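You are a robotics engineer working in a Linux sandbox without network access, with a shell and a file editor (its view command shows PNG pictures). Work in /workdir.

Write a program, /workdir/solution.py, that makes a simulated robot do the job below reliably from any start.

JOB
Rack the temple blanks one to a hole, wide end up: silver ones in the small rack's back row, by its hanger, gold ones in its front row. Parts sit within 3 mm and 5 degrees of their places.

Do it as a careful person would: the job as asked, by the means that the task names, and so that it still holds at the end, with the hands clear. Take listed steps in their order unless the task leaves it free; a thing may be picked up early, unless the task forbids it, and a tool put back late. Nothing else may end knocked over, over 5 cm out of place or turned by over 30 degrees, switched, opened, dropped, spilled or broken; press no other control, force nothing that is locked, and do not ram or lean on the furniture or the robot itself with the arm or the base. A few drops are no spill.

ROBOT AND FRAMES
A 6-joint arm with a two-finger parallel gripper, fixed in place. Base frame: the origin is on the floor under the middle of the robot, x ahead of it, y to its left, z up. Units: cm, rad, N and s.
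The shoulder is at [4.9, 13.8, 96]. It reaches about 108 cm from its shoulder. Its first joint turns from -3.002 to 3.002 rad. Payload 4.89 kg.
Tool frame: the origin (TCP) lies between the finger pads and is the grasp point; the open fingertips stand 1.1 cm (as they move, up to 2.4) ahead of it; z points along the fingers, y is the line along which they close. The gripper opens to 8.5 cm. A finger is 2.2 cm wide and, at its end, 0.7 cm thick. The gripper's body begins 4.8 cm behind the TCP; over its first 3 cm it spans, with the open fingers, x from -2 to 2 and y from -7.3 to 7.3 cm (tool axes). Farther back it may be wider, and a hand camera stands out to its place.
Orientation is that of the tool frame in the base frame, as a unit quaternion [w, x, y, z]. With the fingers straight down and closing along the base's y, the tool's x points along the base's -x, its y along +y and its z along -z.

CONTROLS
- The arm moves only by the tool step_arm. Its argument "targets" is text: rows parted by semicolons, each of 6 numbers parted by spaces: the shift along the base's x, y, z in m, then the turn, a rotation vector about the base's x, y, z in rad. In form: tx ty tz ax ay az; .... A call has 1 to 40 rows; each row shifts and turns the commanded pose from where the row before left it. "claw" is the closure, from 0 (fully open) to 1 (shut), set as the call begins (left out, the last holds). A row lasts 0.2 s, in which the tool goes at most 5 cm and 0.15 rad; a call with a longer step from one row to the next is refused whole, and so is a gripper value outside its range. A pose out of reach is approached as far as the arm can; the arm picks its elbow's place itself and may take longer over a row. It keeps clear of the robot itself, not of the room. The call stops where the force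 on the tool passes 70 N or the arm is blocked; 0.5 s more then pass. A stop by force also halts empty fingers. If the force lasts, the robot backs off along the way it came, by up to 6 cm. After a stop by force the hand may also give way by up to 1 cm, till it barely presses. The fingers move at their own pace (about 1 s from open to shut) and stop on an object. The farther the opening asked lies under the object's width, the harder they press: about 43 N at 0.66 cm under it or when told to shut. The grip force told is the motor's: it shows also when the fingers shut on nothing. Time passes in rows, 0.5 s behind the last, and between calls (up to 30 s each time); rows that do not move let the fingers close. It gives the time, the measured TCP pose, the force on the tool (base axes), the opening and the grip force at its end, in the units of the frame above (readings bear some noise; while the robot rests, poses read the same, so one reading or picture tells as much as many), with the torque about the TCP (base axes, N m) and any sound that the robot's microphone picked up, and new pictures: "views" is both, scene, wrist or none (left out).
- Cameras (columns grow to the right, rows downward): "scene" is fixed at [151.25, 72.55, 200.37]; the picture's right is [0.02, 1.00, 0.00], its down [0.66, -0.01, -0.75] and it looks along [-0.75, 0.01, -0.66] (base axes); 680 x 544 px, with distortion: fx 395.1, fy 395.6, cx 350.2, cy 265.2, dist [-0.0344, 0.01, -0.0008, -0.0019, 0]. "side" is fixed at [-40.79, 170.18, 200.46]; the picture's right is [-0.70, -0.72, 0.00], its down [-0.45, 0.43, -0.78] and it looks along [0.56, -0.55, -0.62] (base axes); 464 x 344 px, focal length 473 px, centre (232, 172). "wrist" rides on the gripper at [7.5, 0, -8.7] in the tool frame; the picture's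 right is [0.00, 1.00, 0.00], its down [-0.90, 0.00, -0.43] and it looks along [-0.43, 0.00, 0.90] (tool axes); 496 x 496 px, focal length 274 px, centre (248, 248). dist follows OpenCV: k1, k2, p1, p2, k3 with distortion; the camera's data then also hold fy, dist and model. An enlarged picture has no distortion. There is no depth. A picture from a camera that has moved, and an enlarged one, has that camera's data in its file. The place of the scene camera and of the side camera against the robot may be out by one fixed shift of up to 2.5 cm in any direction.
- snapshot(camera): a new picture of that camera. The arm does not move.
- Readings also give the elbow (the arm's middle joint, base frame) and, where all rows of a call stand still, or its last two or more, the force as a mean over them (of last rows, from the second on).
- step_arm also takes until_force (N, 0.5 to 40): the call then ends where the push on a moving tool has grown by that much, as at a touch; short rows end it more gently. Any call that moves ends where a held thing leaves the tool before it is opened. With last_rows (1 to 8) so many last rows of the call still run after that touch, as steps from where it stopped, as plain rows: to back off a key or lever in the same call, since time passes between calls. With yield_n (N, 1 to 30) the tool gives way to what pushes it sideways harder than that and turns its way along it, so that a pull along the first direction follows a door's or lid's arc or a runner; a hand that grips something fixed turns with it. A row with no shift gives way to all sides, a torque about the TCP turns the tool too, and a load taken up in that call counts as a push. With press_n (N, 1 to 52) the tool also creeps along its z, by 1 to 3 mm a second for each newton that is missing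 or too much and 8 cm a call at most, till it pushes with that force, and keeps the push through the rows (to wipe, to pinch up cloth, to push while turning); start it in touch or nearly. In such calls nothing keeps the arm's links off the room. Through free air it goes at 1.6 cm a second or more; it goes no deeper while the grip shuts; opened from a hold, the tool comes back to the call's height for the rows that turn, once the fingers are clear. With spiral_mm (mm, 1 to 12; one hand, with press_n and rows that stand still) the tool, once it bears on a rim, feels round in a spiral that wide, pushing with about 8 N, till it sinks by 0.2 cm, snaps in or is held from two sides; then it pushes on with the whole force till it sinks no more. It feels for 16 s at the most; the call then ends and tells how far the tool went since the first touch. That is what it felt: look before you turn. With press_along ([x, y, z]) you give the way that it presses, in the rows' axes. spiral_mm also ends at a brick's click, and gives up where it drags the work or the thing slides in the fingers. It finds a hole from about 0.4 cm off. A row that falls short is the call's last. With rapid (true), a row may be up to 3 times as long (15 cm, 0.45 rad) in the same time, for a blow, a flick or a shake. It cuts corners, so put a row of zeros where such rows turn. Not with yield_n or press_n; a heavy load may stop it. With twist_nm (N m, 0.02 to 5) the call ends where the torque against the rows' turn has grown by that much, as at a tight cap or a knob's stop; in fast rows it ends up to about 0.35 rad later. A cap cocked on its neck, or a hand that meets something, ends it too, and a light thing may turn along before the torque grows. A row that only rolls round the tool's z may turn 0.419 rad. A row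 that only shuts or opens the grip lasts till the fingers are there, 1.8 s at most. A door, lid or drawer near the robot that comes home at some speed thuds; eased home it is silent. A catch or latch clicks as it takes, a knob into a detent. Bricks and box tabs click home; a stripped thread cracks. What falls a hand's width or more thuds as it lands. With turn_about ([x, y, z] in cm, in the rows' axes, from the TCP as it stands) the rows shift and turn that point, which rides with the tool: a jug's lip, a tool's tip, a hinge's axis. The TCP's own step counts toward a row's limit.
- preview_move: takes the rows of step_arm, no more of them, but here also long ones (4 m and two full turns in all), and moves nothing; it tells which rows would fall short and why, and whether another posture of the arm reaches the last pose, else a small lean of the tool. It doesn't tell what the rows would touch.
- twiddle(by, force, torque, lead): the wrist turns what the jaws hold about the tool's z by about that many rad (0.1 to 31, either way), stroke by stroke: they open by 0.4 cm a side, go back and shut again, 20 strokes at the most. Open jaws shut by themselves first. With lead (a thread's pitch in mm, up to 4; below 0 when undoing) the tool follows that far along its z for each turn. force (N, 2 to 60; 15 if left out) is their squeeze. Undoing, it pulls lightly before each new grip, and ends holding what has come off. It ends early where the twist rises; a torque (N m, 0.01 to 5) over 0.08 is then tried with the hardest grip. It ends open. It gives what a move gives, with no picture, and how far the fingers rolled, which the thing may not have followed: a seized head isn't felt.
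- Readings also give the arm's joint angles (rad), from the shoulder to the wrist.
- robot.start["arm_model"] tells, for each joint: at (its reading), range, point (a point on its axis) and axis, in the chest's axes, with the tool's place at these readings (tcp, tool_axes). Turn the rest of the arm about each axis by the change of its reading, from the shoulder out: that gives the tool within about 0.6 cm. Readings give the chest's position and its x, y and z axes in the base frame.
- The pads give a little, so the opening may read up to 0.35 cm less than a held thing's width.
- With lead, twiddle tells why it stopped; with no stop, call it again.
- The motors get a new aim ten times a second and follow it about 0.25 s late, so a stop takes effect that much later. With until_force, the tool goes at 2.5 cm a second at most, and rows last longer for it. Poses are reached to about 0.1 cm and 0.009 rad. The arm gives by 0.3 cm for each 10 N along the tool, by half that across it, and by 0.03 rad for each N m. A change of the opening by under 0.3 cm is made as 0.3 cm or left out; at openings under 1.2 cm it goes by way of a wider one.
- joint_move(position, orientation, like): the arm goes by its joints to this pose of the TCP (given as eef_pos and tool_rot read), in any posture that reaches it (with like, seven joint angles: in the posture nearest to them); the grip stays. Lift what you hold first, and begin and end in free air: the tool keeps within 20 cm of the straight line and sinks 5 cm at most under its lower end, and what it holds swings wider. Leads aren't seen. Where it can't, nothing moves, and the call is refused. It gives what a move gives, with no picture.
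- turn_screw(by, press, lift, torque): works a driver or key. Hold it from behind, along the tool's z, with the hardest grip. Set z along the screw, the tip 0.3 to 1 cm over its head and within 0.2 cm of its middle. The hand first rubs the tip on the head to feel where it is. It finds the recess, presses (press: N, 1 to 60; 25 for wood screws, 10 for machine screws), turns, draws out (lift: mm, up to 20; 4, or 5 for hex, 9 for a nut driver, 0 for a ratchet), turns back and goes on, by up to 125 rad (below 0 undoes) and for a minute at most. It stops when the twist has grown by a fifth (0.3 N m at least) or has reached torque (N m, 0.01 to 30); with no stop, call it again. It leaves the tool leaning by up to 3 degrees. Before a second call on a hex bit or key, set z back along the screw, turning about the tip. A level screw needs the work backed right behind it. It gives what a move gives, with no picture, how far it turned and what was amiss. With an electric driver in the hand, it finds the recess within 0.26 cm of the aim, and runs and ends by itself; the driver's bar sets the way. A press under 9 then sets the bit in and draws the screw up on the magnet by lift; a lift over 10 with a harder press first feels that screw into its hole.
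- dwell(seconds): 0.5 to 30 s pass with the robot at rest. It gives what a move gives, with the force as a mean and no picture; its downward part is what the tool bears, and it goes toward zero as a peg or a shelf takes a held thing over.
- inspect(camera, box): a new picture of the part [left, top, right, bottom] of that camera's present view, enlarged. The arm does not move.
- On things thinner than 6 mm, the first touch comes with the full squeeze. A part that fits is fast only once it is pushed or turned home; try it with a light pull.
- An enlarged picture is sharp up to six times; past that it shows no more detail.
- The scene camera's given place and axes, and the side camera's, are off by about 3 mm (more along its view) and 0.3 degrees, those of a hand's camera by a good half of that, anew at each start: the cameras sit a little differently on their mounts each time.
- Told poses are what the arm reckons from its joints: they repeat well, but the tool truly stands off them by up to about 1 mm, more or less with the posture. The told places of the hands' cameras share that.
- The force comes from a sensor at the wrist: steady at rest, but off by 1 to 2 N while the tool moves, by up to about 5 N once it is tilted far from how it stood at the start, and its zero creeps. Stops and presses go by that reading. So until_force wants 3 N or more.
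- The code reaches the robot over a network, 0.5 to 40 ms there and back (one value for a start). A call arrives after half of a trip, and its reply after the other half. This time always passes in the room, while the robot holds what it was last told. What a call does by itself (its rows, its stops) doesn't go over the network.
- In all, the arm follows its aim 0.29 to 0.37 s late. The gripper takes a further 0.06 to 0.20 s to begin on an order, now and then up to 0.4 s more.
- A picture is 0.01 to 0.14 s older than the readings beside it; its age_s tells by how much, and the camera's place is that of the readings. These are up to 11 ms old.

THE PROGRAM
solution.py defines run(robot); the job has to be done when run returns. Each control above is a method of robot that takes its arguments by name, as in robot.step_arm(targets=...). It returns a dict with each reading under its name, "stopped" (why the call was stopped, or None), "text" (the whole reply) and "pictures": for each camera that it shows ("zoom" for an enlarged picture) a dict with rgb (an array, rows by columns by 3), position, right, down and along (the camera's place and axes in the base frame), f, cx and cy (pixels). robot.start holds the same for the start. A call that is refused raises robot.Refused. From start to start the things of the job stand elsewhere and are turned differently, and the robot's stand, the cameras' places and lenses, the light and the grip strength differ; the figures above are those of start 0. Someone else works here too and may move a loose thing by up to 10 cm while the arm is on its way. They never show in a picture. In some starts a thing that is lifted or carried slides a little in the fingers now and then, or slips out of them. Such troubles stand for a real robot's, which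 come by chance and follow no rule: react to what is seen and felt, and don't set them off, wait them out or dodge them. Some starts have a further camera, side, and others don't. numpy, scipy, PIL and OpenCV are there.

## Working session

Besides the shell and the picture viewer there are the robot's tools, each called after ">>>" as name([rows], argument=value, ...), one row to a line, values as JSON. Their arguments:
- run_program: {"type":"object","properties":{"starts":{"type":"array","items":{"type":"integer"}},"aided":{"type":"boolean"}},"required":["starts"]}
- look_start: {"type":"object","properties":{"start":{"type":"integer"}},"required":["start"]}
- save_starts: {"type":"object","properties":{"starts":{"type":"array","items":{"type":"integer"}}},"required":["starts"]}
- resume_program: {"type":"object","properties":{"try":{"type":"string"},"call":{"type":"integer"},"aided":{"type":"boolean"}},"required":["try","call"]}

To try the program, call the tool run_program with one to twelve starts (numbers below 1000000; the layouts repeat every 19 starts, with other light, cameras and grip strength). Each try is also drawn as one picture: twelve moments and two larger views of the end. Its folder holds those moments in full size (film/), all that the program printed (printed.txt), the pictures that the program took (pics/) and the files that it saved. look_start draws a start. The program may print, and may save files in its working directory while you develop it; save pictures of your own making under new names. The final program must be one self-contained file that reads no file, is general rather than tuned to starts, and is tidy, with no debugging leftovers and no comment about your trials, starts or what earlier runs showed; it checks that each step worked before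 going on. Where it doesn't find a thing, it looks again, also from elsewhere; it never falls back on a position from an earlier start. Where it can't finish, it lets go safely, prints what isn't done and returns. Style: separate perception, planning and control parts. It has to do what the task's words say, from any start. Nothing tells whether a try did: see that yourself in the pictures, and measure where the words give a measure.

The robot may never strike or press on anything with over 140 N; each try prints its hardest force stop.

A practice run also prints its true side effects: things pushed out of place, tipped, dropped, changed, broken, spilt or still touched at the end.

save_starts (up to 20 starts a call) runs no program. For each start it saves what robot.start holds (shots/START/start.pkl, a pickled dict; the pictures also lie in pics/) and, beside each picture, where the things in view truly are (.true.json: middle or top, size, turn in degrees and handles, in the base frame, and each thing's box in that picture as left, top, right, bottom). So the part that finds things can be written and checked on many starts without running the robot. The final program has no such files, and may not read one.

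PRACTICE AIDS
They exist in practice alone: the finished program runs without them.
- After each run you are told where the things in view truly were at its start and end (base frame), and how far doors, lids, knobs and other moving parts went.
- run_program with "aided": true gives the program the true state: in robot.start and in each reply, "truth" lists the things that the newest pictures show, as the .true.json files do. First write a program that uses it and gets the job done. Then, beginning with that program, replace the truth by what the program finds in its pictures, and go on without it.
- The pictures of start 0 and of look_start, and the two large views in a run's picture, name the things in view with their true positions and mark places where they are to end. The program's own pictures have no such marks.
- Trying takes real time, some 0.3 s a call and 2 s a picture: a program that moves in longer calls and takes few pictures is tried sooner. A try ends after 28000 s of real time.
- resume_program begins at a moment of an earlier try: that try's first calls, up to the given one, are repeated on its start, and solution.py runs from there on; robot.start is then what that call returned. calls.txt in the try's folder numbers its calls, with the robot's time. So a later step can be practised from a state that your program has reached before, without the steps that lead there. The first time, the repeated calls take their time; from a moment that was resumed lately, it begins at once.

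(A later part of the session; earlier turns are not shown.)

```bash
cd /workdir && cat src/e_plan.py
```

```text
# ======================================================================================
# Planning
# ======================================================================================

JOINTS = [0, 1, 3, 4, 5, 6]     # the arm's six joints among the seven readings
NARROW, RELEASE = 1.5, 1.35     # openings: to pass between blanks, to let go in the rack
ABOVE = 4.0                     # from where a lying blank is looked at and approached
HOVER = 1.8                     # of a carried blank's tip over the rack's plate
ROOM = 1.5                      # clearance kept on the way
SLACK = 0.2                     # clearance kept beside the fingertips
DEEP, SHALLOW = 0.8, 0.1        # how far the fingertips go under a shaft's middle
SLANTS = (0.3, 0.45, 0.6, 0.8, 1.0, 1.3)    # of a look from above: its reach over its height
LEAN = (-0.08, -0.45)           # a racked blank's tip and top, when its edge leans on the hole's rim


class Arm:
    """The arm's kinematics, in the posture (elbow up, wrist unflipped) that it starts in."""

    def __init__(self, start):
        model = start["arm_model"]
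        chest = Pose(np.array(start["chest position"]), np.array(start["chest axes"]).T)
        self.rest = np.array(model["at"])[JOINTS]
        self.points = chest.outer(np.array(model["point"])[JOINTS])
        self.axes = unit(np.array(model["axis"])[JOINTS]) @ chest.R.T
        self.skews = np.cross(np.eye(3), self.axes[:, None])
        self.rest_tool = chest @ Pose(np.array(model["tcp"]), np.array(model["tool_axes"]).T)
        self.low, self.high = np.array(model["range"])[JOINTS].T + [[0.02], [-0.02]]
        self.low[2] = 0.28                      # not quite stretched
        self.low[4], self.high[4] = 0.3, 2.85   # away from the wrist's singular postures

    def chain(self, q):
        """The tool's pose, and a point on each joint's axis with its direction."""
        angles = (q - self.rest)[:, None, None]
        turns = np.eye(3) + np.sin(angles) * self.skews + (1 - np.cos(angles)) * self.skews @ self.skews
        R, p, points, axes = np.eye(3), np.zeros(3), [], []
        for point, axis, rotation in zip(self.points, self.axes, turns):
            points.append(R @ point + p)
            axes.append(R @ axis)
            R = R @ rotation
            p = points[-1] - R @ point
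        return Pose(p, R) @ self.rest_tool, np.array(points), np.array(axes)

    def converge(self, pose, q):
        errors = [np.inf] * 3
        while len(errors) < 33:
            tool, points, axes = self.chain(q)
            error = np.concatenate([pose.p - tool.p, 30 * turn_between(tool.R, pose.R)])
            errors.append(np.linalg.norm(error))
            if errors[-1] < 0.02:
                return q
            if errors[-1] > 0.97 * errors[-4]:
                break
            jacobian = np.vstack([np.cross(axes, tool.p - points).T, 30 * axes.T])
            step = jacobian.T @ np.linalg.solve(jacobian @ jacobian.T + 0.3 * np.eye(6), error)
            q = q + step * min(1.0, 0.4 / np.abs(step).max())
            q[2] = max(q[2], 0.2)
        return None

    def solve(self, pose, near=None):
        """Joint angles for a pose, continuing from `near` if given; None if out of reach."""
        if near is None:
            seed = self.rest + np.eye(6)[0] * (azimuth(pose.p) - azimuth(self.rest_tool.p))
            seeds = [np.append(seed[:5], roll) for roll in np.arange(-2, 2) * np.pi / 2]
            q = self.converge(pose, max(seeds, key=lambda s: np.sum(self.chain(s)[0].R * pose.R)))
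            if q is not None:
                q[5] = (q[5] + np.pi) % (2 * np.pi) - np.pi
        else:
            q = self.converge(pose, near)
        spare = 0.05 if near is None else 0.0
        return q if q is not None and (q >= self.low + spare).all() and (q <= self.high - spare).all() else None

    def link_beads(self, q):
        """Spheres round the forearm and the wrist, whose housings stand out beyond the joints."""
        _, points, axes = self.chain(q)
        second, third = points[4:]
        crossing = third - axes[5] * ((third - second) @ axes[5])
        joints = [*points[2:5], crossing, crossing + 12 * axes[5]]
        return np.vstack([beads(a - 2.5 * unit(b - a), b + 2.5 * unit(b - a), 4.4) for a, b in zip(joints, joints[1:])])


def beads(start, end, radius):
    """A capsule as a row of spheres: x, y, z and radius."""
    count = int(np.linalg.norm(np.subtract(end, start)) / (0.6 * radius)) + 2
    return np.column_stack([np.linspace(start, end, count), np.full(count, radius)])


def placed(pose, spheres):
    return np.column_stack([pose.outer(spheres[:, :3]), spheres[:, 3]])


def hand_beads(opening):
    """Spheres in the tool frame: those of the fingertips, and those of the rest of the hand."""
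    h, back = opening / 2, (TIPS_SHUT - TIPS_OPEN) * (opening / FULL_OPENING) ** 2
    knuckle = 5.6 + 0.25 * h
    tips = [beads([x, h + 0.35, -1.0 - back], [x, h + 0.35, 2.04 - back], 0.35) for x in (-0.75, 0, 0.75)]
    tips.append(beads([0, h + 0.75, -1.5 - back], [0, h + 0.75, 1.1 - back], 0.7))
    links = [beads([0, h + 1.0, -1.2 - back], [0, h + 2.55, -2.65 - back], 0.85),
             beads([0, h + 2.55, -2.9 - back], [0, knuckle - 0.3, -6.5], 1.1),
             beads([0, knuckle - 0.3, -6.5], [0, 3, -8.35], 1.1)]
    links += [beads([x, h + 0.7, -2.3 - back], [x, 1.3, -7.5], 1.0) for x in (-1, 1)]
    body = [beads([8.2, 0, -10.3], [8.2, 0, -10.3], 2.2), beads([4, 0, -12], [8, 0, -11], 1.2),
            beads([-4, 0, -9.6], [-4, 0, -10.4], 2.6)]
    mirror = np.array([1, -1, 1, 1])
    return np.vstack(tips + [b * mirror for b in tips]), np.vstack(links + [b * mirror for b in links] + body)


FINGERTIPS = np.array(list(itertools.product(
    np.linspace(-PAD_HALF_WIDTH, PAD_HALF_WIDTH, 7), np.outer((-1, 1), (0.25, 0.75, 1.1, 1.45)).ravel(),
    TIPS_SHUT - np.array([0, 0.7, 1.4]))))      # the space that they sweep in shutting from NARROW


def box_gap(spheres, pose, low, high):
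    local = pose.inner(spheres[:, :3])
    beyond = np.maximum(np.array(low) - local, local - np.array(high))
    distance = np.linalg.norm(np.maximum(beyond, 0), axis=1) + np.minimum(beyond.max(1), 0)
    return (distance - spheres[:, 3]).min()


def rod_gap(spheres, starts, ends, radius):
    offsets, spans = spheres[:, None, :3] - starts, ends - starts
    t = np.clip((offsets * spans).sum(-1) / (spans * spans).sum(-1), 0, 1)
    return (np.linalg.norm(offsets - t[..., None] * spans, axis=-1) - spheres[:, 3:]).min() - radius


class Cell:
    """What is known of the workplace."""

    def __init__(self):
        self.bench = BENCH_GUESS
        self.rack = None
        self.boards = []
        self.lying = []                         # blanks still to be racked
        self.filled = {}                        # (row, place) of each racked blank: its swing

    def hole(self, slot):
        return self.rack.outer(HOLES[slot])

    def rack_gap(self, spheres):
        if self.rack is None:
            return (spheres[:, 2] - spheres[:, 3]).min() - (self.bench + PLATE_HEIGHT + HANGER[:, 2].max())
        hanger, braces = self.rack.outer(HANGER), self.rack.outer(BRACES)
        return min(box_gap(spheres, self.rack, [-7.5, -4.7, -PLATE_HEIGHT], [7.5, 4.7, 0.2]),
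                   box_gap(spheres, self.rack, [-7.6, -6.2, -PLATE_HEIGHT], [7.6, 7.4, 1.2 - PLATE_HEIGHT]),
                   rod_gap(spheres, hanger[:-1], hanger[1:], 0.38), rod_gap(spheres, braces[:-1], braces[1:], 0.25))

    def low_gap(self, spheres):
        """To the bench, the boards with the blanks on them, and the racked blanks."""
        gaps = [(spheres[:, 2] - spheres[:, 3]).min() - self.bench]
        gaps += [box_gap(spheres, board, [*-BOARD_HALF, 0], [*BOARD_HALF, RIB_HEIGHT + THICKNESS])
                 for board in self.boards]
        if self.filled:
            feet = np.array([self.hole(slot) for slot in self.filled])
            gaps.append(rod_gap(spheres, feet, feet + UP * (2 * HALF_LENGTH - HOLE_DEPTH - 0.4), 0.5))
        return min(gaps)

    def obstructs(self, points, besides):
        """Whether any point is in the bench, a board or a lying blank besides the given one."""
        blocks = [(board, *BOARD_HALF, BASE_HEIGHT) for board in self.boards]
        blocks += [(board.moved(board.R[:, 1] * y), BOARD_HALF[0], RIB_HALF_WIDTH, RIB_HEIGHT)
                   for board in self.boards for y in RIBS]
        for pose in (blank.pose for blank in self.lying if blank is not besides):
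            blocks += [(pose, HALF_LENGTH, SHAFT_WIDTH / 2, THICKNESS / 2),
                       (Pose(along(pose, (HALF_LENGTH + NECK) / 2), pose.R), (HALF_LENGTH - NECK) / 2,
                        HEAD_WIDTH / 2, THICKNESS / 2)]
        return points[:, 2].min() < self.bench or any(
            within(points, pose, x + SLACK, y + SLACK, top).any() for pose, x, y, top in blocks)

    def missing(self):
        return len(ROW_OF) * HOLES.shape[1] - len(self.filled) - len(self.lying)

    def room(self, points, besides):
        """How far, level-wise, each point is from the lying blanks besides the given one."""
        others = [np.full((1, 3), 1e3)] + [axis_points(blank.pose) for blank in self.lying if blank is not besides]
        return np.linalg.norm((points[:, None] - np.vstack(others))[..., :2], axis=-1).min(1)

    def covered(self, blank):
        """Whether another blank lies across it."""
        for other in self.lying:
            points = axis_points(other.pose)
            crossing = points[within(points, blank.pose, HALF_LENGTH, SHAFT_WIDTH)]
            if other is not blank and len(crossing) and blank.pose.inner(crossing)[:, 2].mean() > 0.1:
                return True
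        return False

    def lane(self, board, x, angle):
        """The pose of a blank laid across a board's ribs."""
        return board @ flat_pose([x, np.mean(RIBS), ON_RIBS], angle) @ flat_pose([-BETWEEN_RIBS, 0, 0], 0)

    def on_ribs(self, pose):
        """Whether a blank at this pose lies level and squarely across the ribs of a board."""
        between = along(pose, BETWEEN_RIBS)
        level_there = np.abs(along(pose, [-HALF_LENGTH, HALF_LENGTH])[:, 2] - self.bench - ON_RIBS).max() < 0.2
        return level_there and any(
            within(between, board.moved(board.R[:, 1] * np.mean(RIBS)), BOARD_HALF[0] - 0.7, 0.8)
            and abs(pose.R[:, 0] @ board.R[:, 0]) < 0.3 for board in self.boards)

    def exposure(self, points):
        """How bad a fall would be from each point: onto the rack, or nearer to the bench's edge."""
        front = min([self.rack.inner(corners(board, *BOARD_HALF))[:, 1].min() for board in self.boards] + [-14])
        return 2.0 * within(points, self.rack, 9, 6.5) + np.maximum(front - self.rack.inner(points)[:, 1], 0)


def grip_pose(lean, s, sink):
    """A blank's pose in the tool frame, its tip on the camera's side and `lean` ahead.

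    The tool's axis meets it at `s`; the fingertips' lowest corners go `sink` beyond its middle.
    """
    cos, sin = np.cos(lean), np.sin(lean)
    axes = axes_from(np.array([-cos, 0, -sin]), np.array([sin, 0, -cos]))
    depth = (sink - PAD_HALF_WIDTH * abs(sin)) / cos
    return Pose(np.array([0, 0, TIPS_SHUT - depth]) - s * axes[:, 0], axes)


HEAD_GRIPS = [grip_pose(lean, 4.7, 0.92) for lean in np.radians((25, 28, 22, 31, 19, 35))]


def lifted(tool, height):
    """The tool's pose higher up, but in the plane between its fingers."""
    across = tool.R[:, 1]
    return tool.moved(height * unit(UP - across * across[2]))


def rolled(pose, angle):
    return Pose(pose.p, pose.R @ turn([angle, 0.0, 0.0]))


@dataclass(frozen=True)
class Take:
    """A way to take a lying blank; the hand may come from its side (`roll`) or off centre (`aside`)."""
    grip: Pose
    width: float
    roll: float = 0.0
    aside: float = 0.0
    shallow: bool = False

    def tool(self, pose):
        return rolled(pose, self.roll) @ self.grip.moved([0, self.aside, 0]).inverse()


@dataclass(frozen=True)
class Racking:
    """A way to put a blank into a slot: its flat is turned by `swing` from the rack's front."""
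    slot: tuple
    grip: Pose
    swing: float
    standoff: float


def looking(place, target, forward):
    """The tool's pose that puts its camera at `place`, with the fingers towards `forward`."""
    along = unit(target - place)
    down = unit(forward - along * (forward @ along))
    axes = axes_from(np.cross(down, along), along) @ CAMERA_AXES.T
    return Pose(place - axes @ CAMERA_PLACE, axes)


class Planner:
    def __init__(self, arm, cell):
        self.arm, self.cell = arm, cell
        self.failed = []                        # tool poses that couldn't be reached or were of no use

    def tried(self, tool):
        return any(np.allclose(tool.p, pose.p, atol=0.3) and np.allclose(tool.R, pose.R, atol=0.04)
                   for pose in self.failed)

    def gap(self, pose, q, shape):
        """The clearance of the whole arm; `shape` holds the spheres that ride with the tool."""
        spheres = np.vstack([placed(pose, shape), self.arm.link_beads(q)])
        return min(self.cell.rack_gap(spheres), self.cell.low_gap(spheres))

    @staticmethod
    def shape(opening, grip=None):
        held = [] if grip is None else [placed(grip, beads([-4.8, 0, 0], [4.8, 0, 0], 0.4))]
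        return np.vstack([*hand_beads(opening), *held])

    def work_margin(self, poses, opening):
        """How well the arm fits at poses in which the fingertips are at work; below 0 it doesn't."""
        tips, rest = hand_beads(opening)
        q, margin = None, np.inf
        for pose in poses:
            q = self.arm.solve(pose, q)
            if q is None:
                return -np.inf
            links = self.arm.link_beads(q)
            margin = min(margin, self.cell.rack_gap(placed(pose, tips)) - 0.2,
                         self.cell.rack_gap(placed(pose, rest)) - 0.6, self.cell.low_gap(placed(pose, rest)) - 0.3,
                         self.cell.rack_gap(links) - ROOM, self.cell.low_gap(links) - ROOM)
        return margin

    def leg(self, start, end, shape, need):
        """Poses from one set of joint angles to another with the TCP on a line; None if not clear."""
        a, b = self.arm.chain(start)[0], self.arm.chain(end)[0]
        count = int(max(np.linalg.norm(b.p - a.p) / 2.0, np.abs(end - start).max() / 0.1)) + 1
        poses = []
        for t in np.arange(1, count + 1) / count:
            guide = start + t * (end - start)
            pose = Pose(a.p + t * (b.p - a.p), self.arm.chain(guide)[0].R)
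            q = self.arm.solve(pose, guide)
            if q is None or self.gap(pose, q, shape) < need:
                return None
            poses.append(pose)
        return poses

    def route(self, q, goal, opening, grip=None):
        """The shortest clear way to a pose, as legs of poses, with up to two stops between."""
        shape, here, end = self.shape(opening, grip), self.arm.chain(q)[0], self.arm.solve(goal)
        if end is None:
            return None
        need = min(ROOM, self.gap(here, q, shape) - 0.1, self.gap(goal, end, shape) - 0.1)
        retreats = [(0, 4), (4, 1), (4, 7), (9, 3), (9, 12), (15, 7), (15, 20), (24, 14), (24, 28)]

        def stops(pose, joints):
            poses = [pose.moved(UP * up - level(pose.p) * back) for back, up in retreats]
            options = [(pose, joints)] + [(p, self.arm.solve(p, joints)) for p in poses]
            return [(p, j) for p, j in options if j is not None and (j is joints or self.gap(p, j, shape) >= need)]

        first, last, legs = stops(here, q), stops(goal, end), {}

        def cost(pair):
            bends = [(pose @ grip if grip else pose).p for pose in (here, first[pair[0]][0], last[pair[1]][0], goal)]
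            total = 3 * np.count_nonzero(pair)
            for a, b in zip(bends, bends[1:]):
                total += np.linalg.norm(b - a) * (1 + (self.cell.exposure(np.linspace(a, b, 20)).mean() if grip else 0))
            return total

        for i, j in sorted(itertools.product(range(len(first)), range(len(last))), key=cost):
            joints = [q] + [first[i][1]] * (i > 0) + [last[j][1]] * (j > 0) + [end]
            way = []
            for a, b in zip(joints, joints[1:]):
                key = (a.tobytes(), b.tobytes())
                if key not in legs:
                    legs[key] = self.leg(a, b, shape, need)
                if legs[key] is None:
                    break
                way.append(legs[key])
            else:
                return way[:-1] + [way[-1][:-1] + [goal]]
        return None

    def viewpoint(self, target, forward, opening, heights, slants=SLANTS):
        """A pose that shows a point from above and in front, ahead of the fingers; or None."""
        shape = self.shape(opening)
        for slant, height in itertools.product(slants, heights):
            place = target + height * (UP - slant * forward)
            pose = looking(place, place + turn(np.cross(forward, UP) * 0.25) @ (target - place), forward)
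            q = self.arm.solve(pose)
            if q is not None and self.gap(pose, q, shape) > ROOM and not self.tried(pose):
                return pose
        return None

    def upright(self, slot, swing):
        forward = self.cell.rack.R @ np.array([np.sin(swing), np.cos(swing), 0.0])
        return Pose(self.cell.hole(slot) + UP * (HALF_LENGTH - HOLE_DEPTH), axes_from(UP, -forward))

    def seat(self, slot, swing):
        """Where a blank is let go. It can't stand free, and edgewise it has the least way to fall."""
        return leaning(self.upright(slot, swing), (LEAN[0], 0), (LEAN[1], 0))

    def hover(self, racking):
        """The tool's pose from which the held blank and the rack are looked at."""
        seat = self.seat(racking.slot, racking.swing)
        return (seat @ racking.grip.inverse()).moved(UP * (HOLE_DEPTH + HOVER) + seat.R[:, 2] * racking.standoff)

    def racking(self, slot, grip):
        """How a blank so held can go into a slot, or None.

        The hand comes slantwise from the row's empty end, so that its fingers end short of the
        neighbour.
        """
        swings = (50, 46, 42) if slot[0] == ROW_OF["silver"] else (55, 50, 46, 60, 42)
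        for swing in np.radians(swings):
            seat = self.seat(slot, swing)
            low = seat @ grip.inverse()
            poses = [low.moved(UP * (HOLE_DEPTH + HOVER)), low.moved(UP * 3.5), low, low.moved(seat.R[:, 2] * 2.5)]
            if self.work_margin(poses, RELEASE) < 0:
                continue
            for standoff in (6.0, 3.0, 0.0):
                racking = Racking(slot, grip, swing, standoff)
                hover = self.hover(racking)
                q = self.arm.solve(hover)
                if q is not None and self.gap(hover, q, self.shape(HEAD_WIDTH, grip)) > 0.7 and not self.tried(hover):
                    return racking
        return None

    def rackings(self, slot):
        """The ways into a slot, one for each lean of a grip on the wide end."""
        return [way for way in (self.racking(slot, grip) for grip in HEAD_GRIPS) if way]

    def extraction(self, pose):
        """A grip on the wide end of a standing blank with which the hand can draw it out, or None."""
        for grip in HEAD_GRIPS:
            tool = pose @ grip.inverse()
            poses = [tool.moved(pose.R[:, 2] * 3 + UP), tool, tool.moved(UP * (HOLE_DEPTH + HOVER))]
            fingers = placed(tool, hand_beads(NARROW)[0])
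            if self.work_margin(poses, NARROW) >= 0 and self.cell.low_gap(fingers) > -0.5 and not self.tried(poses[0]):
                return grip
        return None

    def fits(self, tool, blank):
        """Whether the hand can come down to this pose round a blank."""
        return (not self.cell.obstructs(tool.outer(FINGERTIPS), blank) and not self.tried(lifted(tool, ABOVE))
                and self.work_margin([lifted(tool, ABOVE), tool], NARROW) >= 0)

    def direct(self, pose, rackings, blank):
        """The first racking whose grip also takes a blank lying at this pose, or None."""
        return next((way for way in rackings if self.fits(pose @ way.grip.inverse(), blank)), None)

    def lanes(self, blank):
        """The free poses across the ribs of the boards, the squarest first."""
        options = itertools.product((0, 7, -7, 12, -12), self.cell.boards, (90, -90), range(-10, 11))
        lanes = [self.cell.lane(board, x, np.radians(side + skew)) for skew, board, side, x in options]
        return [lane for lane in lanes if self.cell.room(along(lane, np.linspace(-6.5, 6.5, 14)), blank).min() > 2.1]

    def places(self, rackings, blank):
        """Free lanes, the nearest first; where there are rackings, those from which one is possible."""
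        places = []
        for lane in self.lanes(blank):
            known = any(np.linalg.norm(lane.p - place.p) < 2.5 and lane.R[:, 0] @ place.R[:, 0] > 0 for place in places)
            if not known and (not rackings or self.direct(lane, rackings, blank)):
                places.append(lane)
        return sorted(places, key=lambda place: np.linalg.norm(place.p - blank.pose.p))

    def place_for(self, grip, places, blank):
        return next((place for place in places if self.fits(place @ grip.inverse(), blank)), None)

    def drop_spot(self, blank):
        """A pose high over a free lane, for a blank that hangs in the fingers anyhow; or None."""
        tools = [(lane @ HEAD_GRIPS[0].inverse()).moved(UP * 2 * HALF_LENGTH) for lane in self.lanes(blank)]
        return next((tool for tool in tools if not self.tried(tool) and self.work_margin([tool], NARROW) >= ROOM), None)

    def staging(self, blank, places):
        """How to take a blank by its shaft, and at which of the places to lay it; or None."""
        grips = [(grip_pose(lean, 0.0, sink) @ flat_pose([0, 0, 0], flip) @ flat_pose([-s, 0, 0], 0), sink)
                 for sink, s, lean, flip in itertools.product(
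                     (DEEP, SHALLOW), (-0.4, 0.8, -2.0, 1.9, -3.4),
                     np.radians((0, -10, 10, -20, 20, -30, 30, -40, 40)), (0.0, np.pi))]
        for roll, aside in ((0, 0), (0, 0.3), (0, -0.3), (0.2, 0), (-0.2, 0), (0.4, 0), (-0.4, 0)):
            takes = [Take(grip, SHAFT_WIDTH, roll, aside, sink == SHALLOW) for grip, sink in grips]
            for take in takes:
                place = self.fits(take.tool(blank.pose), blank) and self.place_for(take.grip, places, blank)
                if place:
                    return take, place
                if place is None:
                    grips = [(grip, sink) for grip, sink in grips if grip is not take.grip]
        return None

    def nudge(self, blanks, least_gain):
        """A pose for the shut fingertips on one of the blanks, and a shift that drags it clear; or None."""
        cell, options = self.cell, []
        for blank, side, distance in itertools.product(blanks, (-1, 1), (1.0, 1.5, 2.0, 2.5)):
            away, points = side * blank.pose.R[:, 1], axis_points(blank.pose)
            before, after = (np.minimum(cell.room(points + d * away, blank), 2.5).mean() for d in (0, distance))
            if after - before >= least_gain:
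                options.append((after - before - 0.05 * distance, blank, away, distance))
        for _, blank, away, distance in sorted(options, key=lambda option: -option[0]):
            for s, lean, flip in itertools.product((-0.7, 1.5, -2.9), np.radians((0, 20, -20, 35, -35)), (0.0, np.pi)):
                grip = grip_pose(lean, 0.0, -THICKNESS / 2) @ flat_pose([0, 0, 0], flip) @ flat_pose([-s, 0, 0], 0)
                tool = (blank.pose @ grip.inverse()).moved(0.6 * away)
                footprint = along(blank.pose, np.linspace(s - 1.1, s + 1.1, 5))[:, None] + np.outer((0, 0.6, 1.2), away)
                poses = [tool.moved(UP * ABOVE), tool, tool.moved(distance * away)]
                if (cell.room(footprint.reshape(-1, 3), blank).min() > 0.35 and not self.tried(poses[0])
                        and self.work_margin(poses, 0.0) >= 0):
                    return tool, distance * away
        return None

    def crowd(self, blanks):
        """The blanks that lie close to any of these, and these themselves."""
        points = np.vstack([axis_points(blank.pose) for blank in blanks])
        return [other for other in self.cell.lying if within(points, other.pose, HALF_LENGTH + 1.5, 2.0).any()]
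```

```bash
cd /workdir && cat src/f_ctl.py src/g_job.py
```

```text
# ======================================================================================
# Control
# ======================================================================================

def tool_pose(reading):
    w, x, y, z = reading["tool_rot"]
    return Pose(np.array(reading["eef_pos"]), Rotation.from_quat([x, y, z, w]).as_matrix())


class Hand:
    """The robot's controls, in terms of poses."""

    def __init__(self, robot):
        self.robot, self.reading = robot, robot.start
        self.offset = np.zeros(3)               # of the hand's camera from its told place
        self.opening = robot.start["width"]     # as last ordered

    @property
    def pose(self):
        return tool_pose(self.reading)

    @property
    def joints(self):
        return np.array(self.reading["joint angles"])[JOINTS]

    @property
    def width(self):
        return self.reading["width"]

    def holds(self):
        return self.opening == 0 and self.width > 0.15

    def run_rows(self, rows, **options):
        text = ";".join(" ".join(f"{value:.6f}" for value in row) for row in rows)
        self.reading = self.robot.step_arm(targets=text, **options)
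        return not self.reading["stopped"]

    def follow(self, legs, step=4.5, **options):
        """Go through the poses of each leg, pausing at its end. False if the arm was stopped."""
        course = []
        for leg in legs:
            corners = [course[-1] if course else self.pose] + leg
            spans = [(b.p - a.p, turn_between(a.R, b.R)) for a, b in zip(corners, corners[1:])]
            ends = np.cumsum([0] + [max(np.linalg.norm(d) / step, np.linalg.norm(r) / 0.135, 1e-6) for d, r in spans])
            for at in np.linspace(0, ends[-1], int(ends[-1]) + 2)[1:]:
                k = min(np.searchsorted(ends, at), len(spans)) - 1
                t = (at - ends[k]) / (ends[k + 1] - ends[k])
                course.append(Pose(corners[k].p + t * spans[k][0], turn(t * spans[k][1]) @ corners[k].R))
            course.append(course[-1])
        for first in range(0, len(course), 39):
            poses = [self.pose] + course[first:first + 39]
            rows = [[*(b.p - a.p) / 100, *turn_between(a.R, b.R)] for a, b in zip(poses, poses[1:])]
            if not self.run_rows(rows, **options):
                return False
        return True

    def line(self, goal, step=2.0, **options):
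        return self.follow([[goal]], step, **options)

    def lower(self, goal, beyond=0.0, short=0.2):
        """Go down to a pose, or `beyond` it until a touch. False if held up more than `short` over it."""
        for _ in range(4):
            height, held = self.pose.p[2], self.holds()
            self.line(goal.moved(-UP * beyond), 0.4, until_force=3.5)
            if self.pose.p[2] < goal.p[2] + short:
                return True
            if height - self.pose.p[2] < 0.25 or held != self.holds():
                break
        return False

    def rise(self, height):
        return self.line(self.pose.moved(UP * height))

    def settle(self, goal, points, tolerance):
        """Correct the pose until the tool's `points` are level-wise within the tolerance."""
        for _ in range(6):
            if np.linalg.norm((self.pose.outer(points) - goal.outer(points))[:, :2], axis=1).max() <= tolerance:
                return
            self.line(goal)

    def open_to(self, opening):
        self.opening = opening
        self.run_rows([np.zeros(6)], claw=1 - opening / FULL_OPENING)

    def look(self):
        return View(self.robot.snapshot(camera="wrist")["pictures"]["wrist"], self.offset)

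    def zoom(self, points):
        """An enlarged picture of the part of the hand camera's view that holds the points."""
        start = self.robot.start
        view = View(start["pictures"]["wrist"], self.offset)
        uv = np.clip(view.project(tool_pose(start).outer(self.pose.inner(points))), 0, view.size)
        side = int(np.clip(np.ptp(uv, axis=0).max(), view.size.min() / 6, view.size.min()))
        left, top = np.clip((uv.min(0) + uv.max(0) - side) / 2, 0, view.size - side).astype(int).tolist()
        reply = self.robot.inspect(camera="wrist", box=[left, top, left + side, top + side])
        return View(reply["pictures"]["zoom"], self.offset)


# ======================================================================================
# The job
# ======================================================================================

MOST_STEPS, MOST_SETBACKS, MOST_TRIES = 400, 60, 4
SCAN_HALF = 14.0                # of the square that one look at the bench takes in
MOST_SLIP = 0.45                # of a held blank's tip, for it still to find its hole
MOST_LEAN = (0.72, 0.5)         # of a racked blank's top: in all, and flatwise
LIKELY_TOP, SURE_TOP = 0.8, 0.9     # scores of find_top


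class Setback(Exception):
    """A step didn't work; the job goes on after a new look."""


class Job:
    def __init__(self, robot):
        self.robot, self.hand, self.cell = robot, Hand(robot), Cell()
        self.planner = Planner(Arm(robot.start), self.cell)
        self.held = self.grip = None            # the blank in the hand, as it was taken, and its pose there
        self.rack_known = False
        self.doubts = []                        # spots to be looked at before going on
        self.looked = []                        # spots that have been looked at
        self.search = None                      # spots left to be searched for a missing blank
        self.tries = Counter()                  # of getting each slot filled

    def travel(self, goal):
        hand = self.hand
        way = self.planner.route(hand.joints, goal, hand.width, self.grip)
        arrived = way and hand.follow(way) and np.linalg.norm(hand.pose.p - goal.p) < 1.0
        self.check_hold()
        if not arrived:
            self.planner.failed.append(goal)
            self.rack_known &= not way
            raise Setback("the arm was stopped on its way" if way else "there is no clear way for the arm")

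    def check_hold(self):
        if self.held and not self.hand.holds():
            self.doubts.append((self.hand.pose @ self.grip).p)
            self.held = self.grip = self.search = None
            self.hand.open_to(NARROW)
            raise Setback("a blank slipped out of the fingers")

    # ---- looking ----

    def rack_targets(self):
        """Where to look for the rack: where it stood, by the boards in the fixed cameras, all over."""
        seen = [spot_boards(View(picture), self.cell.bench)
                for name, picture in self.robot.start["pictures"].items() if name != "wrist"]
        last = [self.cell.rack.p - UP * PLATE_HEIGHT] if self.cell.rack else []
        pairs = [np.mean(spots, 0) for spots in seen if len(spots) == 2 and np.linalg.norm(spots[0] - spots[1]) < 65]
        sweep = [75 * heading(angle) + UP * self.cell.bench for angle in np.radians((0, 40, -40, 80, -80))]
        return last + pairs + [spot for spots in seen for spot in spots] + sweep

    def locate_rack(self):
        hand, cell = self.hand, self.cell
        for target in self.rack_targets():
            pose = self.planner.viewpoint(target, level(target), hand.width, (44, 48))
            if pose is None:
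                continue
            self.travel(pose)
            view = hand.look()
            rack = find_rack(view, target, cell.bench, 30)
            offset = rack and (hand.offset if cell.rack else camera_offset(view, hand.pose, hand.width))
            if offset is None:
                continue
            hand.offset = offset
            rack = find_rack(hand.zoom(corners(rack, 10, 10)), rack.p, cell.bench, 3)
            if rack:
                if cell.rack is None:
                    cell.bench = rack.p[2] - PLATE_HEIGHT
                    self.doubts += spot_boards(view, cell.bench)
                    hand.open_to(NARROW)
                cell.rack, self.rack_known = rack, True
                return
        raise Setback("the rack was not found")

    def update_rack(self, view):
        cell = self.cell
        rack = refind_rack(view, cell.rack)
        if rack is None or np.linalg.norm(rack.p - cell.rack.p) > 1.0:
            self.rack_known = False
            raise Setback("the rack is not where it was")
        cell.rack = rack

    def look_from(self, spot, angle, heights, slants=SLANTS):
        """Go to where a spot shows from a side, at `angle` from the rack's front. False if out of reach."""
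        forward = turn(UP * angle) @ self.cell.rack.R[:, 1]
        pose = self.planner.viewpoint(spot, forward, self.hand.width, heights, slants)
        if pose:
            self.travel(pose)
        return bool(pose)

    def note_boards(self, view, spot, blanks):
        cell = self.cell
        for board in find_boards(view, spot, cell.bench):
            earlier = [old for old in cell.boards if np.linalg.norm(old.p - board.p) < 15]
            hints = [old.R[:, 1] for old in earlier] or [
                blank.pose.R[:, 0] for blank in blanks if within(blank.pose.p, board, *BOARD_HALF)]
            if hints:
                flip = np.pi * (np.sum(hints, 0) @ board.R[:, 1] < 0)
                cell.boards = [old for old in cell.boards if old not in earlier] + [board @ flat_pose([0, 0, 0], flip)]
            moved = not any(np.linalg.norm(old.p - board.p) < 1.0 for old in earlier)
            if moved and all(np.linalg.norm((board.p - other)[:2]) > 5 for other in [spot] + self.doubts):
                self.doubts.append(board.p)

    def place_on_ribs(self, view, blank):
        """The true pose of a blank that looks as if it lay squarely on the ribs; or None."""
        pose = Pose(view.at_height(blank.pose.p, self.cell.bench + ON_RIBS), blank.pose.R)
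        if abs(pose.p[2] - blank.pose.p[2]) < 0.8 and self.cell.on_ribs(pose):
            return refind_blank([view], pose, 0.15, 0.05)
        return None

    def place_stray(self, first, blank):
        """The true pose of a blank that may lie anyhow, by a second look from elsewhere; or None."""
        pose = blank.pose
        across, sight = self.cell.rack.R.T @ pose.R[:, 1], first.camera.p - pose.p
        heights = self.cell.bench + np.arange(0, PLATE_HEIGHT + 2.5, 0.15)
        for angle in (0, 0.5, -0.5, 1, -1, 1.5, -1.5, 2, -2):
            parallax = np.multiply(SLANTS, heading(angle + np.pi / 2) @ across) + sight @ pose.R[:, 1] / sight[2]
            if self.look_from(pose.p, angle, (22, 28, 34), np.compress(np.abs(parallax[:4]) > 0.35, SLANTS[:4])):
                second = self.hand.zoom(corners(pose, 8, 4))
                pose = fit_in_depth(first, second, pose, heights)
                return pose if pose and metal_of(second, pose) else None
        return None

    def scan(self, spot):
        """Renew what is known of the boards and the lying blanks round a spot."""
        hand, cell = self.hand, self.cell
        area = Pose(np.array([*spot[:2], cell.bench + ON_RIBS]), cell.rack.R)
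        repeats = sum(np.linalg.norm(area.p - earlier) < 6 for earlier in self.looked)
        self.looked.append(area.p)
        if not any(self.look_from(area.p, angle, (28, 34, 42)) for angle in np.roll((0, 0.6, -0.6), -repeats)):
            return
        whole, close = hand.look(), hand.zoom(corners(area, SCAN_HALF, SCAN_HALF))
        seen = find_blanks(close, area, SCAN_HALF)
        self.note_boards(whole, area.p, seen)
        if within(cell.rack.p, area, SCAN_HALF, SCAN_HALF):
            seen += [blank for blank in find_blanks(close, cell.rack.moved(UP * THICKNESS / 2), 10)
                     if not seen_along(close, seen, blank.pose)]
        found = []
        for blank in seen:
            pose = not crossed(blank, seen) and self.place_on_ribs(close, blank) or self.place_stray(close, blank)
            if pose and not any(on_axis(other.pose, pose) for other in found):
                found.append(Blank(pose, blank.colour))
        cell.lying = found + [old for old in cell.lying
                              if not any(on_axis(old.pose, new.pose) for new in found)
                              and not (within(old.pose.p, area, 9, 9) and clear_of_fingers(close, axis_points(old.pose)).all())]

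    def look_at_tops(self, spot, swing, slants):
        """A close view of the rack and the tops of its blanks, from in front of their flats; or None."""
        rack = self.cell.rack
        if not self.look_from(spot + UP * 2.0, -swing, (15, 18), slants):
            return None
        view = self.hand.zoom(np.vstack([corners(rack, 6, 3.5), corners(rack.moved(UP * 6), 6, 3.5)]))
        self.update_rack(view)
        return view

    def search_rack(self):
        """Look for a blank that has fallen into a hole, and draw it out."""
        cell, planner = self.cell, self.planner
        for swing in (0.9, 0.0, -0.9):
            view = self.look_at_tops(cell.rack.p, swing, (1.1, 0.9, 1.4))
            if view:
                tops = plane_grid(cell.rack.moved(UP * STANDING), 6.5, 4.0, 16).reshape(-1, 3)
                for slot, its_swing in cell.filled.items():
                    tops = tops[np.linalg.norm(tops - along(planner.seat(slot, its_swing), HALF_LENGTH), axis=1) > 0.75]
                axes = planner.upright((0, 0), swing).R
                top, score = find_top(view, axes, tops)
                if score > SURE_TOP and self.extract(Pose(top - UP * HALF_LENGTH, axes), "silver"):
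                    return

    def search_on(self):
        """Look at the next spot at which a missing blank may be. False if there is none left."""
        cell = self.cell
        if self.search is None:
            last = self.looked[-1] if self.looked else cell.rack.p
            grid = [cell.rack.outer([x, y, 0]) for y in (-12, 2, -26, 18) for x in (0, -18, 18, -36, 36)]
            grid.sort(key=lambda spot: np.linalg.norm(spot - last))
            again = [last] + [board.p for board in cell.boards]
            self.search = again + grid[:4] + [None] + again + grid[4:]
        if not self.search:
            return False
        spot = self.search.pop(0)
        if spot is None:
            self.search_rack()
        else:
            self.scan(spot)
        return True

    # ---- handling ----

    def confirm(self, blank):
        """Look at a blank from just above it, and renew its record."""
        view = self.hand.look()
        self.cell.lying.remove(blank)
        pose = refind_blank([view], blank.pose, 0.5, 0.15)
        colour = pose and metal_of(view, pose)
        if colour is None:
            self.doubts.append(blank.pose.p)
            self.search = None
            raise Setback("a blank is not where it was")
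        self.cell.lying.append(Blank(pose, "gold" if colour == "gold" else blank.colour))
        return self.cell.lying[-1]

    def pick(self, planned, take):
        hand, cell, planner = self.hand, self.cell, self.planner
        above = lifted(take.tool(planned.pose), ABOVE)
        self.travel(above)
        planner.failed.append(above)
        blank = self.confirm(planned)
        goal = take.tool(blank.pose)
        if blank.colour != planned.colour or not np.allclose(goal.R, hand.pose.R, atol=0.2):
            raise Setback("a blank is not as it seemed")
        if np.linalg.norm(blank.pose.p - planned.pose.p) > 0.4:
            if not planner.fits(goal, blank):
                raise Setback("a blank is not where it was")
            hand.line(lifted(goal, 2.5))
        arrived = hand.lower(goal, beyond=0.3 * take.shallow, short=0.15 if take.shallow else 0.25)
        if arrived:
            if not take.shallow:
                hand.settle(goal, [[0, 0, TIPS_SHUT]], 0.2)
            hand.open_to(0)
        if not hand.holds() or not -0.13 < hand.width - take.width < 0.05:
            on_edge_or_paired = hand.holds()
            hand.open_to(NARROW)
            hand.line(lifted(hand.pose, ABOVE))
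            self.doubts.append(blank.pose.p)
            if on_edge_or_paired:
                self.nudge([blank], -np.inf)
            raise Setback("a blank could not be gripped")
        planner.failed.remove(above)
        if len(planner.crowd([blank])) > 1:
            self.doubts.append(blank.pose.p)
        cell.lying.remove(blank)
        self.held, self.grip = blank, centred(hand.pose.inverse() @ rolled(blank.pose, take.roll))
        hand.rise(ABOVE)
        self.check_hold()

    def nudge(self, blanks, least_gain):
        """Drag one of the blanks aside under a fingertip. False if that isn't possible."""
        hand, way = self.hand, self.planner.nudge(blanks, least_gain)
        if way:
            tool, shift = way
            self.travel(tool.moved(UP * ABOVE))
            self.planner.failed.append(tool.moved(UP * ABOVE))
            self.doubts.append(tool.p)
            hand.open_to(0)
            if hand.lower(tool, beyond=0.5, short=0.5):
                hand.line(hand.pose.moved(shift), 0.4, until_force=12)
            hand.rise(ABOVE)
            hand.open_to(NARROW)
        return bool(way)

    def lay(self, place):
        hand = self.hand
        goal = place @ self.grip.inverse()
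        self.travel(lifted(goal, ABOVE))
        arrived = hand.lower(goal, beyond=0.05, short=0.3)
        self.check_hold()
        pose = hand.pose @ self.grip
        hand.open_to(NARROW)
        if arrived:
            self.cell.lying.append(Blank(flat_pose([*pose.p[:2], place.p[2]], azimuth(pose.R[:, 0])), self.held.colour))
        else:
            self.doubts.append(place.p)
        self.held = self.grip = None
        hand.rise(ABOVE)

    def put_down(self):
        """Lay the blank in the hand on a board, if possible where it can be racked from."""
        planner, slot = self.planner, self.next_slot(self.held.colour)
        for rackings in (slot and planner.rackings(slot), None):
            place = planner.place_for(self.grip, planner.places(rackings, self.held), None)
            if place:
                return self.lay(place)
        spot = planner.drop_spot(self.held)
        if spot is None:
            raise Setback("there is no place to lay a blank")
        self.travel(spot)
        self.doubts.append((spot @ self.grip).p)
        self.let_go()

    def check_grip(self, racking):
        """Look at the held blank by the rack, and once more from higher up if it seems to have slipped."""
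        hand = self.hand
        for again in (False, True):
            if again:
                hand.rise(2.5)
                self.check_hold()
            grip = fit_held(hand.zoom(corners(hand.pose @ self.grip, 7, 1)), hand.pose, self.grip)
            sag = -along(self.grip.inverse() @ grip, -HALF_LENGTH)[2]
            if sag < MOST_SLIP * (1 if self.tries[racking.slot] < MOST_TRIES else 3):
                return
        self.grip = grip
        raise Setback("a blank has turned in the fingers")

    def set_down(self, seat):
        """Lower the held blank onto the floor of its hole, again if it doesn't lean as it should."""
        hand = self.hand
        goal = seat @ self.grip.inverse()
        for attempt in range(4):
            if attempt:
                hand.rise(0.6)
            if not hand.lower(goal, beyond=0.6):
                self.check_hold()
                hand.line(goal.moved(UP * (HOLE_DEPTH + HOVER)))
                raise Setback("a blank did not go into its hole")
            tip, top = seat.inner(along(hand.pose @ self.grip, [-HALF_LENGTH, HALF_LENGTH]))
            if abs(tip[1]) < 0.09 and abs(top[1]) < 0.15 and abs(tip[2]) < 0.12 and abs(top[2] - tip[2]) < 0.15:
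                return

    def insert(self, racking):
        hand, planner = self.hand, self.planner
        self.travel(planner.hover(racking))
        view = hand.look()
        self.update_rack(view)
        self.tries[racking.slot] += 1
        self.check_grip(racking)
        colour = held_metal(view, hand.pose @ self.grip)
        if colour != self.held.colour:
            self.held = Blank(self.held.pose, colour)
            raise Setback("a blank is not as it seemed")
        seat = planner.seat(racking.slot, racking.swing)
        over = seat.moved(UP * (HOLE_DEPTH + 0.7)) @ self.grip.inverse()
        hand.line(over)
        hand.settle(over, along(self.grip, [-HALF_LENGTH, HALF_LENGTH]), 0.1)
        self.check_hold()
        self.set_down(seat)
        self.check_hold()
        hand.open_to(RELEASE)
        self.held = self.grip = None
        self.cell.filled[racking.slot] = racking.swing
        hand.line(hand.pose.moved(seat.R[:, 2] * 4 + UP), step=1.0)

    def extract(self, pose, colour):
        """Draw a standing blank out of its hole. False if it can't be got at."""
        hand, grip = self.hand, self.planner.extraction(pose)
        if grip is None:
            return False
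        goal = pose @ grip.inverse()
        before = goal.moved(pose.R[:, 2] * 3 + UP)
        self.travel(before)
        hand.open_to(NARROW)
        if hand.line(goal, 0.4, until_force=3.5):
            hand.open_to(0)
        if not hand.holds():
            hand.open_to(NARROW)
            hand.line(before, 1.0)
            return False
        self.held, self.grip = Blank(pose, colour), centred(hand.pose.inverse() @ pose)
        hand.line(hand.pose.moved(UP * (HOLE_DEPTH + HOVER)), 0.6)
        return True

    def check_seat(self, slot, colour):
        """Look at a blank just racked, and take it out again if it stands askew."""
        cell, swing = self.cell, self.cell.filled[slot]
        for slants in ((1.1, 0.9, 1.4), (0.8, 0.65, 1.6)):
            view = self.look_at_tops(cell.hole(slot), swing, slants)
            upright = self.planner.upright(slot, swing)
            tops = plane_grid(flat_pose(along(upright, HALF_LENGTH), 0), 1.4, 1.4, 25).reshape(-1, 3)
            tops = tops[np.linalg.norm(upright.inner(tops)[:, 1:], axis=1) < 1.4]
            top, score = find_top(view, upright.R, tops) if view else (None, 0.0)
            if score > LIKELY_TOP:
                break
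        else:
            return
        lean = upright.inner(top)[1:]
        if (np.linalg.norm(lean) > MOST_LEAN[0] or abs(lean[1]) > MOST_LEAN[1]) and self.tries[slot] < 2 * MOST_TRIES:
            del cell.filled[slot]
            try:
                self.extract(leaning(upright, (0, 0), lean), colour)
            finally:
                if not self.held:
                    cell.filled[slot] = swing
            raise Setback("a blank stood askew in its hole")

    # ---- the order of work ----

    def next_slot(self, colour):
        slots = [(ROW_OF[colour], place) for place in reversed(range(HOLES.shape[1]))]
        return next((slot for slot in slots if slot not in self.cell.filled), None)

    def rack_one(self, blanks, rackings):
        """Rack the first of the blanks that lies ready for it. False if none does."""
        for blank in blanks:
            racking = self.cell.on_ribs(blank.pose) and self.planner.direct(blank.pose, rackings, blank)
            if racking:
                self.pick(blank, Take(racking.grip, HEAD_WIDTH))
                self.insert(racking)
                self.planner.failed.clear()
                self.check_seat(racking.slot, blank.colour)
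                return True
        return False

    def move_one(self, blanks, rackings):
        """Move the first of the blanks that can be taken to a free lane. False if none can."""
        for blank in blanks:
            places = self.planner.places(rackings, blank)
            staging = places and self.planner.staging(blank, places)
            if staging:
                take, place = staging
                self.pick(blank, take)
                self.lay(place)
                return True
        return False

    def work_on(self, colour, slot):
        """Rack a blank, or bring one nearer to that. False if nothing can be done for the colour."""
        cell, planner = self.cell, self.planner
        blanks = sorted((b for b in cell.lying if b.colour == colour), key=lambda b: np.linalg.norm(b.pose.p))
        rackings = blanks and planner.rackings(slot)
        if not rackings:
            return False
        free, crowd = [blank for blank in blanks if not cell.covered(blank)], planner.crowd(blanks)
        in_the_way = [blank for blank in crowd if blank not in blanks and not cell.covered(blank)]
        return (self.rack_one(free, rackings) or self.move_one(free, rackings) or self.move_one(in_the_way, None)
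                or self.move_one([blank for blank in blanks if blank not in free], rackings)
                or self.nudge(crowd, 0.2) or self.nudge(blanks, -np.inf))

    def step(self):
        """Do the next thing. False if there is nothing left that can be done."""
        if self.held:
            self.put_down()
        elif not self.rack_known:
            self.locate_rack()
        elif self.doubts:
            self.scan(self.doubts.pop(0))
        elif self.cell.missing() <= 0 or not self.search_on():
            slots = {colour: self.next_slot(colour) for colour in ROW_OF}
            return any(self.work_on(colour, slot) or self.search_on() for colour, slot in slots.items() if slot)
        return True

    def let_go(self):
        """Put what is still held on whatever is under it, and draw the hand clear."""
        hand = self.hand
        if hand.holds():
            hand.lower(hand.pose.moved(UP * (self.cell.bench - hand.pose.p[2])))
            hand.open_to(NARROW)
            hand.rise(ABOVE)
        self.held = self.grip = None

    def report(self):
        for colour, row in ROW_OF.items():
            empty = sum((row, place) not in self.cell.filled for place in range(HOLES.shape[1]))
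            print(f"Not done: {empty} holes of the {colour} row are empty." if empty else f"The {colour} row is full.")

    def do(self):
        setbacks = 0
        for _ in range(MOST_STEPS):
            try:
                if setbacks >= MOST_SETBACKS or not self.step():
                    break
            except (Setback, self.robot.Refused) as setback:
                setbacks += 1
                print(f"Setback: {setback}.")
        self.let_go()
        self.report()


def run(robot):
    Job(robot).do()
```

```bash
cd /workdir && cat src/z_dev.py build.sh ed.py; cat ev.py; cat sq.py; ls; ls tries 2>/dev/null | tail -30
```

```text
# ---- development hooks ----
import json as _json, time as _time, traceback as _tb, sys as _sys
np.set_printoptions(precision=2, suppress=True, linewidth=220)
_LOG, _SAID = [], []


class _Spy:
    def __init__(self, robot):
        self._r, self.start, self.Refused, self.n = robot, robot.start, robot.Refused, 0
        self.last = None

    def __getattr__(self, name):
        fn = getattr(self._r, name)

        def call(**kw):
            r = fn(**kw)
            self.n += 1
            f, who = _sys._getframe(1), []
            while f and len(who) < 8:
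                who.append(f.f_code.co_name); f = f.f_back
            who = [w for w in who if w not in ('run_rows', 'follow', 'line', 'do', 'run', '_run', '<genexpr>')][:3]
            job = _JOB[0] if _JOB else None
            e = dict(n=self.n, call=name, who=who, kw={k: v for k, v in kw.items() if k != 'targets'},
                     **{k: r.get(k) for k in ('time', 'eef_pos', 'tool_rot', 'contact_force', 'width', 'gripper_force', 'joint angles', 'stopped', 'truth')})
            if name == 'step_arm': e['text'] = r['text'][:600]
            if job:
                e['offset'] = job.hand.offset.tolist()
                if job.grip is not None: e['grip'] = [job.grip.p.tolist(), job.grip.R.tolist()]
                if job.cell.rack is not None: e['rack'] = [job.cell.rack.p.tolist(), job.cell.rack.R.tolist()]
                e['filled'] = [[*k, v] for k, v in job.cell.filled.items()]
                if name != 'step_arm': e['lying'] = [[b.colour, b.pose.p.tolist(), b.pose.R[:, 0].tolist()] for b in job.cell.lying]; e['boards'] = [[b.p.tolist(), b.R.tolist()] for b in job.cell.boards]
            _LOG.append(e)
            return r
        return call


_JOB = []
_init = Job.__init__


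def _spy_init(self, robot):
    _init(self, robot); _JOB.append(self)


Job.__init__ = _spy_init
_run = run
_print = print


def print(*a):
    _SAID.append((len(_LOG), ' '.join(map(str, a))))


def run(robot):
    t0 = _time.time()
    spy = _Spy(robot)
    try:
        _run(spy)
    except Exception:
        _print(_tb.format_exc()[-700:])
    finally:
        _json.dump(dict(start={k: robot.start.get(k) for k in ('truth', 'arm_model', 'chest position', 'chest axes')}, log=_LOG, said=_SAID), open('log.json', 'w'))
        groups = {}
        for n, text in _SAID:
            if 'is full' not in text: groups.setdefault(text.replace('Setback: ', '').replace('a blank ', ''), []).append(n)
        _print('; '.join(f'{k} x{len(v)} {v[:3]}' for k, v in groups.items()), 'real', round(_time.time() - t0))
#!/bin/sh
cd /workdir/src; cat a_head.py b_see.py c_see.py d_see.py e_plan.py f_ctl.py g_job.py > ../main.py
if [ "$1" = final ]; then cp ../main.py ../solution.py; else cat ../main.py z_dev.py $1 > ../solution.py; fi
cd ..; python -c "import solution"
def sub(path,a,b):
    path='src/'+path; s=open(path).read(); assert s.count(a)==1,(path,a,s.count(a)); open(path,'w').write(s.replace(a,b))
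def between(path,a,b,new):
    path='src/'+path; s=open(path).read(); assert s.count(a)==1,(path,a,s.count(a)); i=s.index(a); j=s.index(b,i) if b else len(s); open(path,'w').write(s[:i]+new+s[j:])
from lg import *
for p in sorted(sum([glob.glob(f'runs/{r}*') for r in sys.argv[1:]],[])):
    run=os.path.basename(p); d,J=L(run); log=J['log']
    es=[e for e in log if e['who'][:2]==['zoom','look_at_tops']]
    if not es: print(run,'none'); continue
    e=es[-1]; rk=next((t for t in e['truth'] if 'rack' in t['name']),None)
    rack=Pose(*map(np.array,e['rack'])); cell=Cell(); cell.rack=rack; pl=Planner(None,cell); out=[]
    for r,k,sw in sorted(e['filled']):
        up=pl.upright((r,k),sw); t=min(blanks(e),key=lambda t:np.linalg.norm(t['centre']-up.p)); o=up.inner(t['centre'])
        out.append(f"{t['tilt']}"+('' if np.hypot(o[1],o[2])<0.33 else f"({o[1]:+.2f},{o[2]:+.2f})")+('' if t['name'][0]=='gs'[r==4] else 'COL'))
    print(run[1:3],run.split('start')[1],len(out),' '.join(out))
"compact call sequence"
from lg import *
d,J=L(sys.argv[1]); log=J['log']; said={}
for n,t in J['said']: said.setdefault(n,[]).append(t)
a,b=map(int,sys.argv[2:4]); last=None; out=[]
for e in log[a-1:b]:
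    w=[x for x in e['who'] if x not in ('travel','look','zoom','lower','rise','open_to','settle','look_from')]
    w=w[0] if w else e['who'][-1]
    if w!=last: out.append(f"{e['n']}:{w}"+(f"(L{len(e['lying'])})" if 'lying' in e else ''))
    last=w
    for t in said.get(e['n'],[]): out.append('<'+t.replace('Setback: ','').replace('a blank ','')+'>')
print(' '.join(out))
all012.pkl
all2.npy
build.sh
calib.py
calib2.py
col.pkl
dev.py
dr2.py
drops.py
dv.py
ed.py
ev.py
fp.pkl
fp2.pkl
gp.py
hov.pkl
hov.py
ins.py
kin.py
lg.py
lk.py
lk2.py
main.py
mont.py
old
ov.py
over.pkl
p1.txt
p2.txt
pair.pkl
pics
pl.py
rel.py
rk.py
rt.py
runs
sh.py
shl.py
shots
slip.py
solution.py
sq.py
src
st.py
st011.pkl
start0
t2.py
t3.py
t_all.py
t_all2.py
t_b.py
t_cal.py
t_cf.py
t_col.py
t_fp.py
t_fp2.py
t_fp3.py
t_fp4.py
t_h2.py
t_held.py
t_lu.py
t_o2.py
t_o3.py
t_o4.py
t_o5.py
t_ov.py
t_over.py
t_plan.py
t_r49.py
t_see.py
t_sl.py
t_st.py
t_st2.py
t_st3.py
t_st4.py
t_tr.py
tmp
tmp.png
tr.py
```

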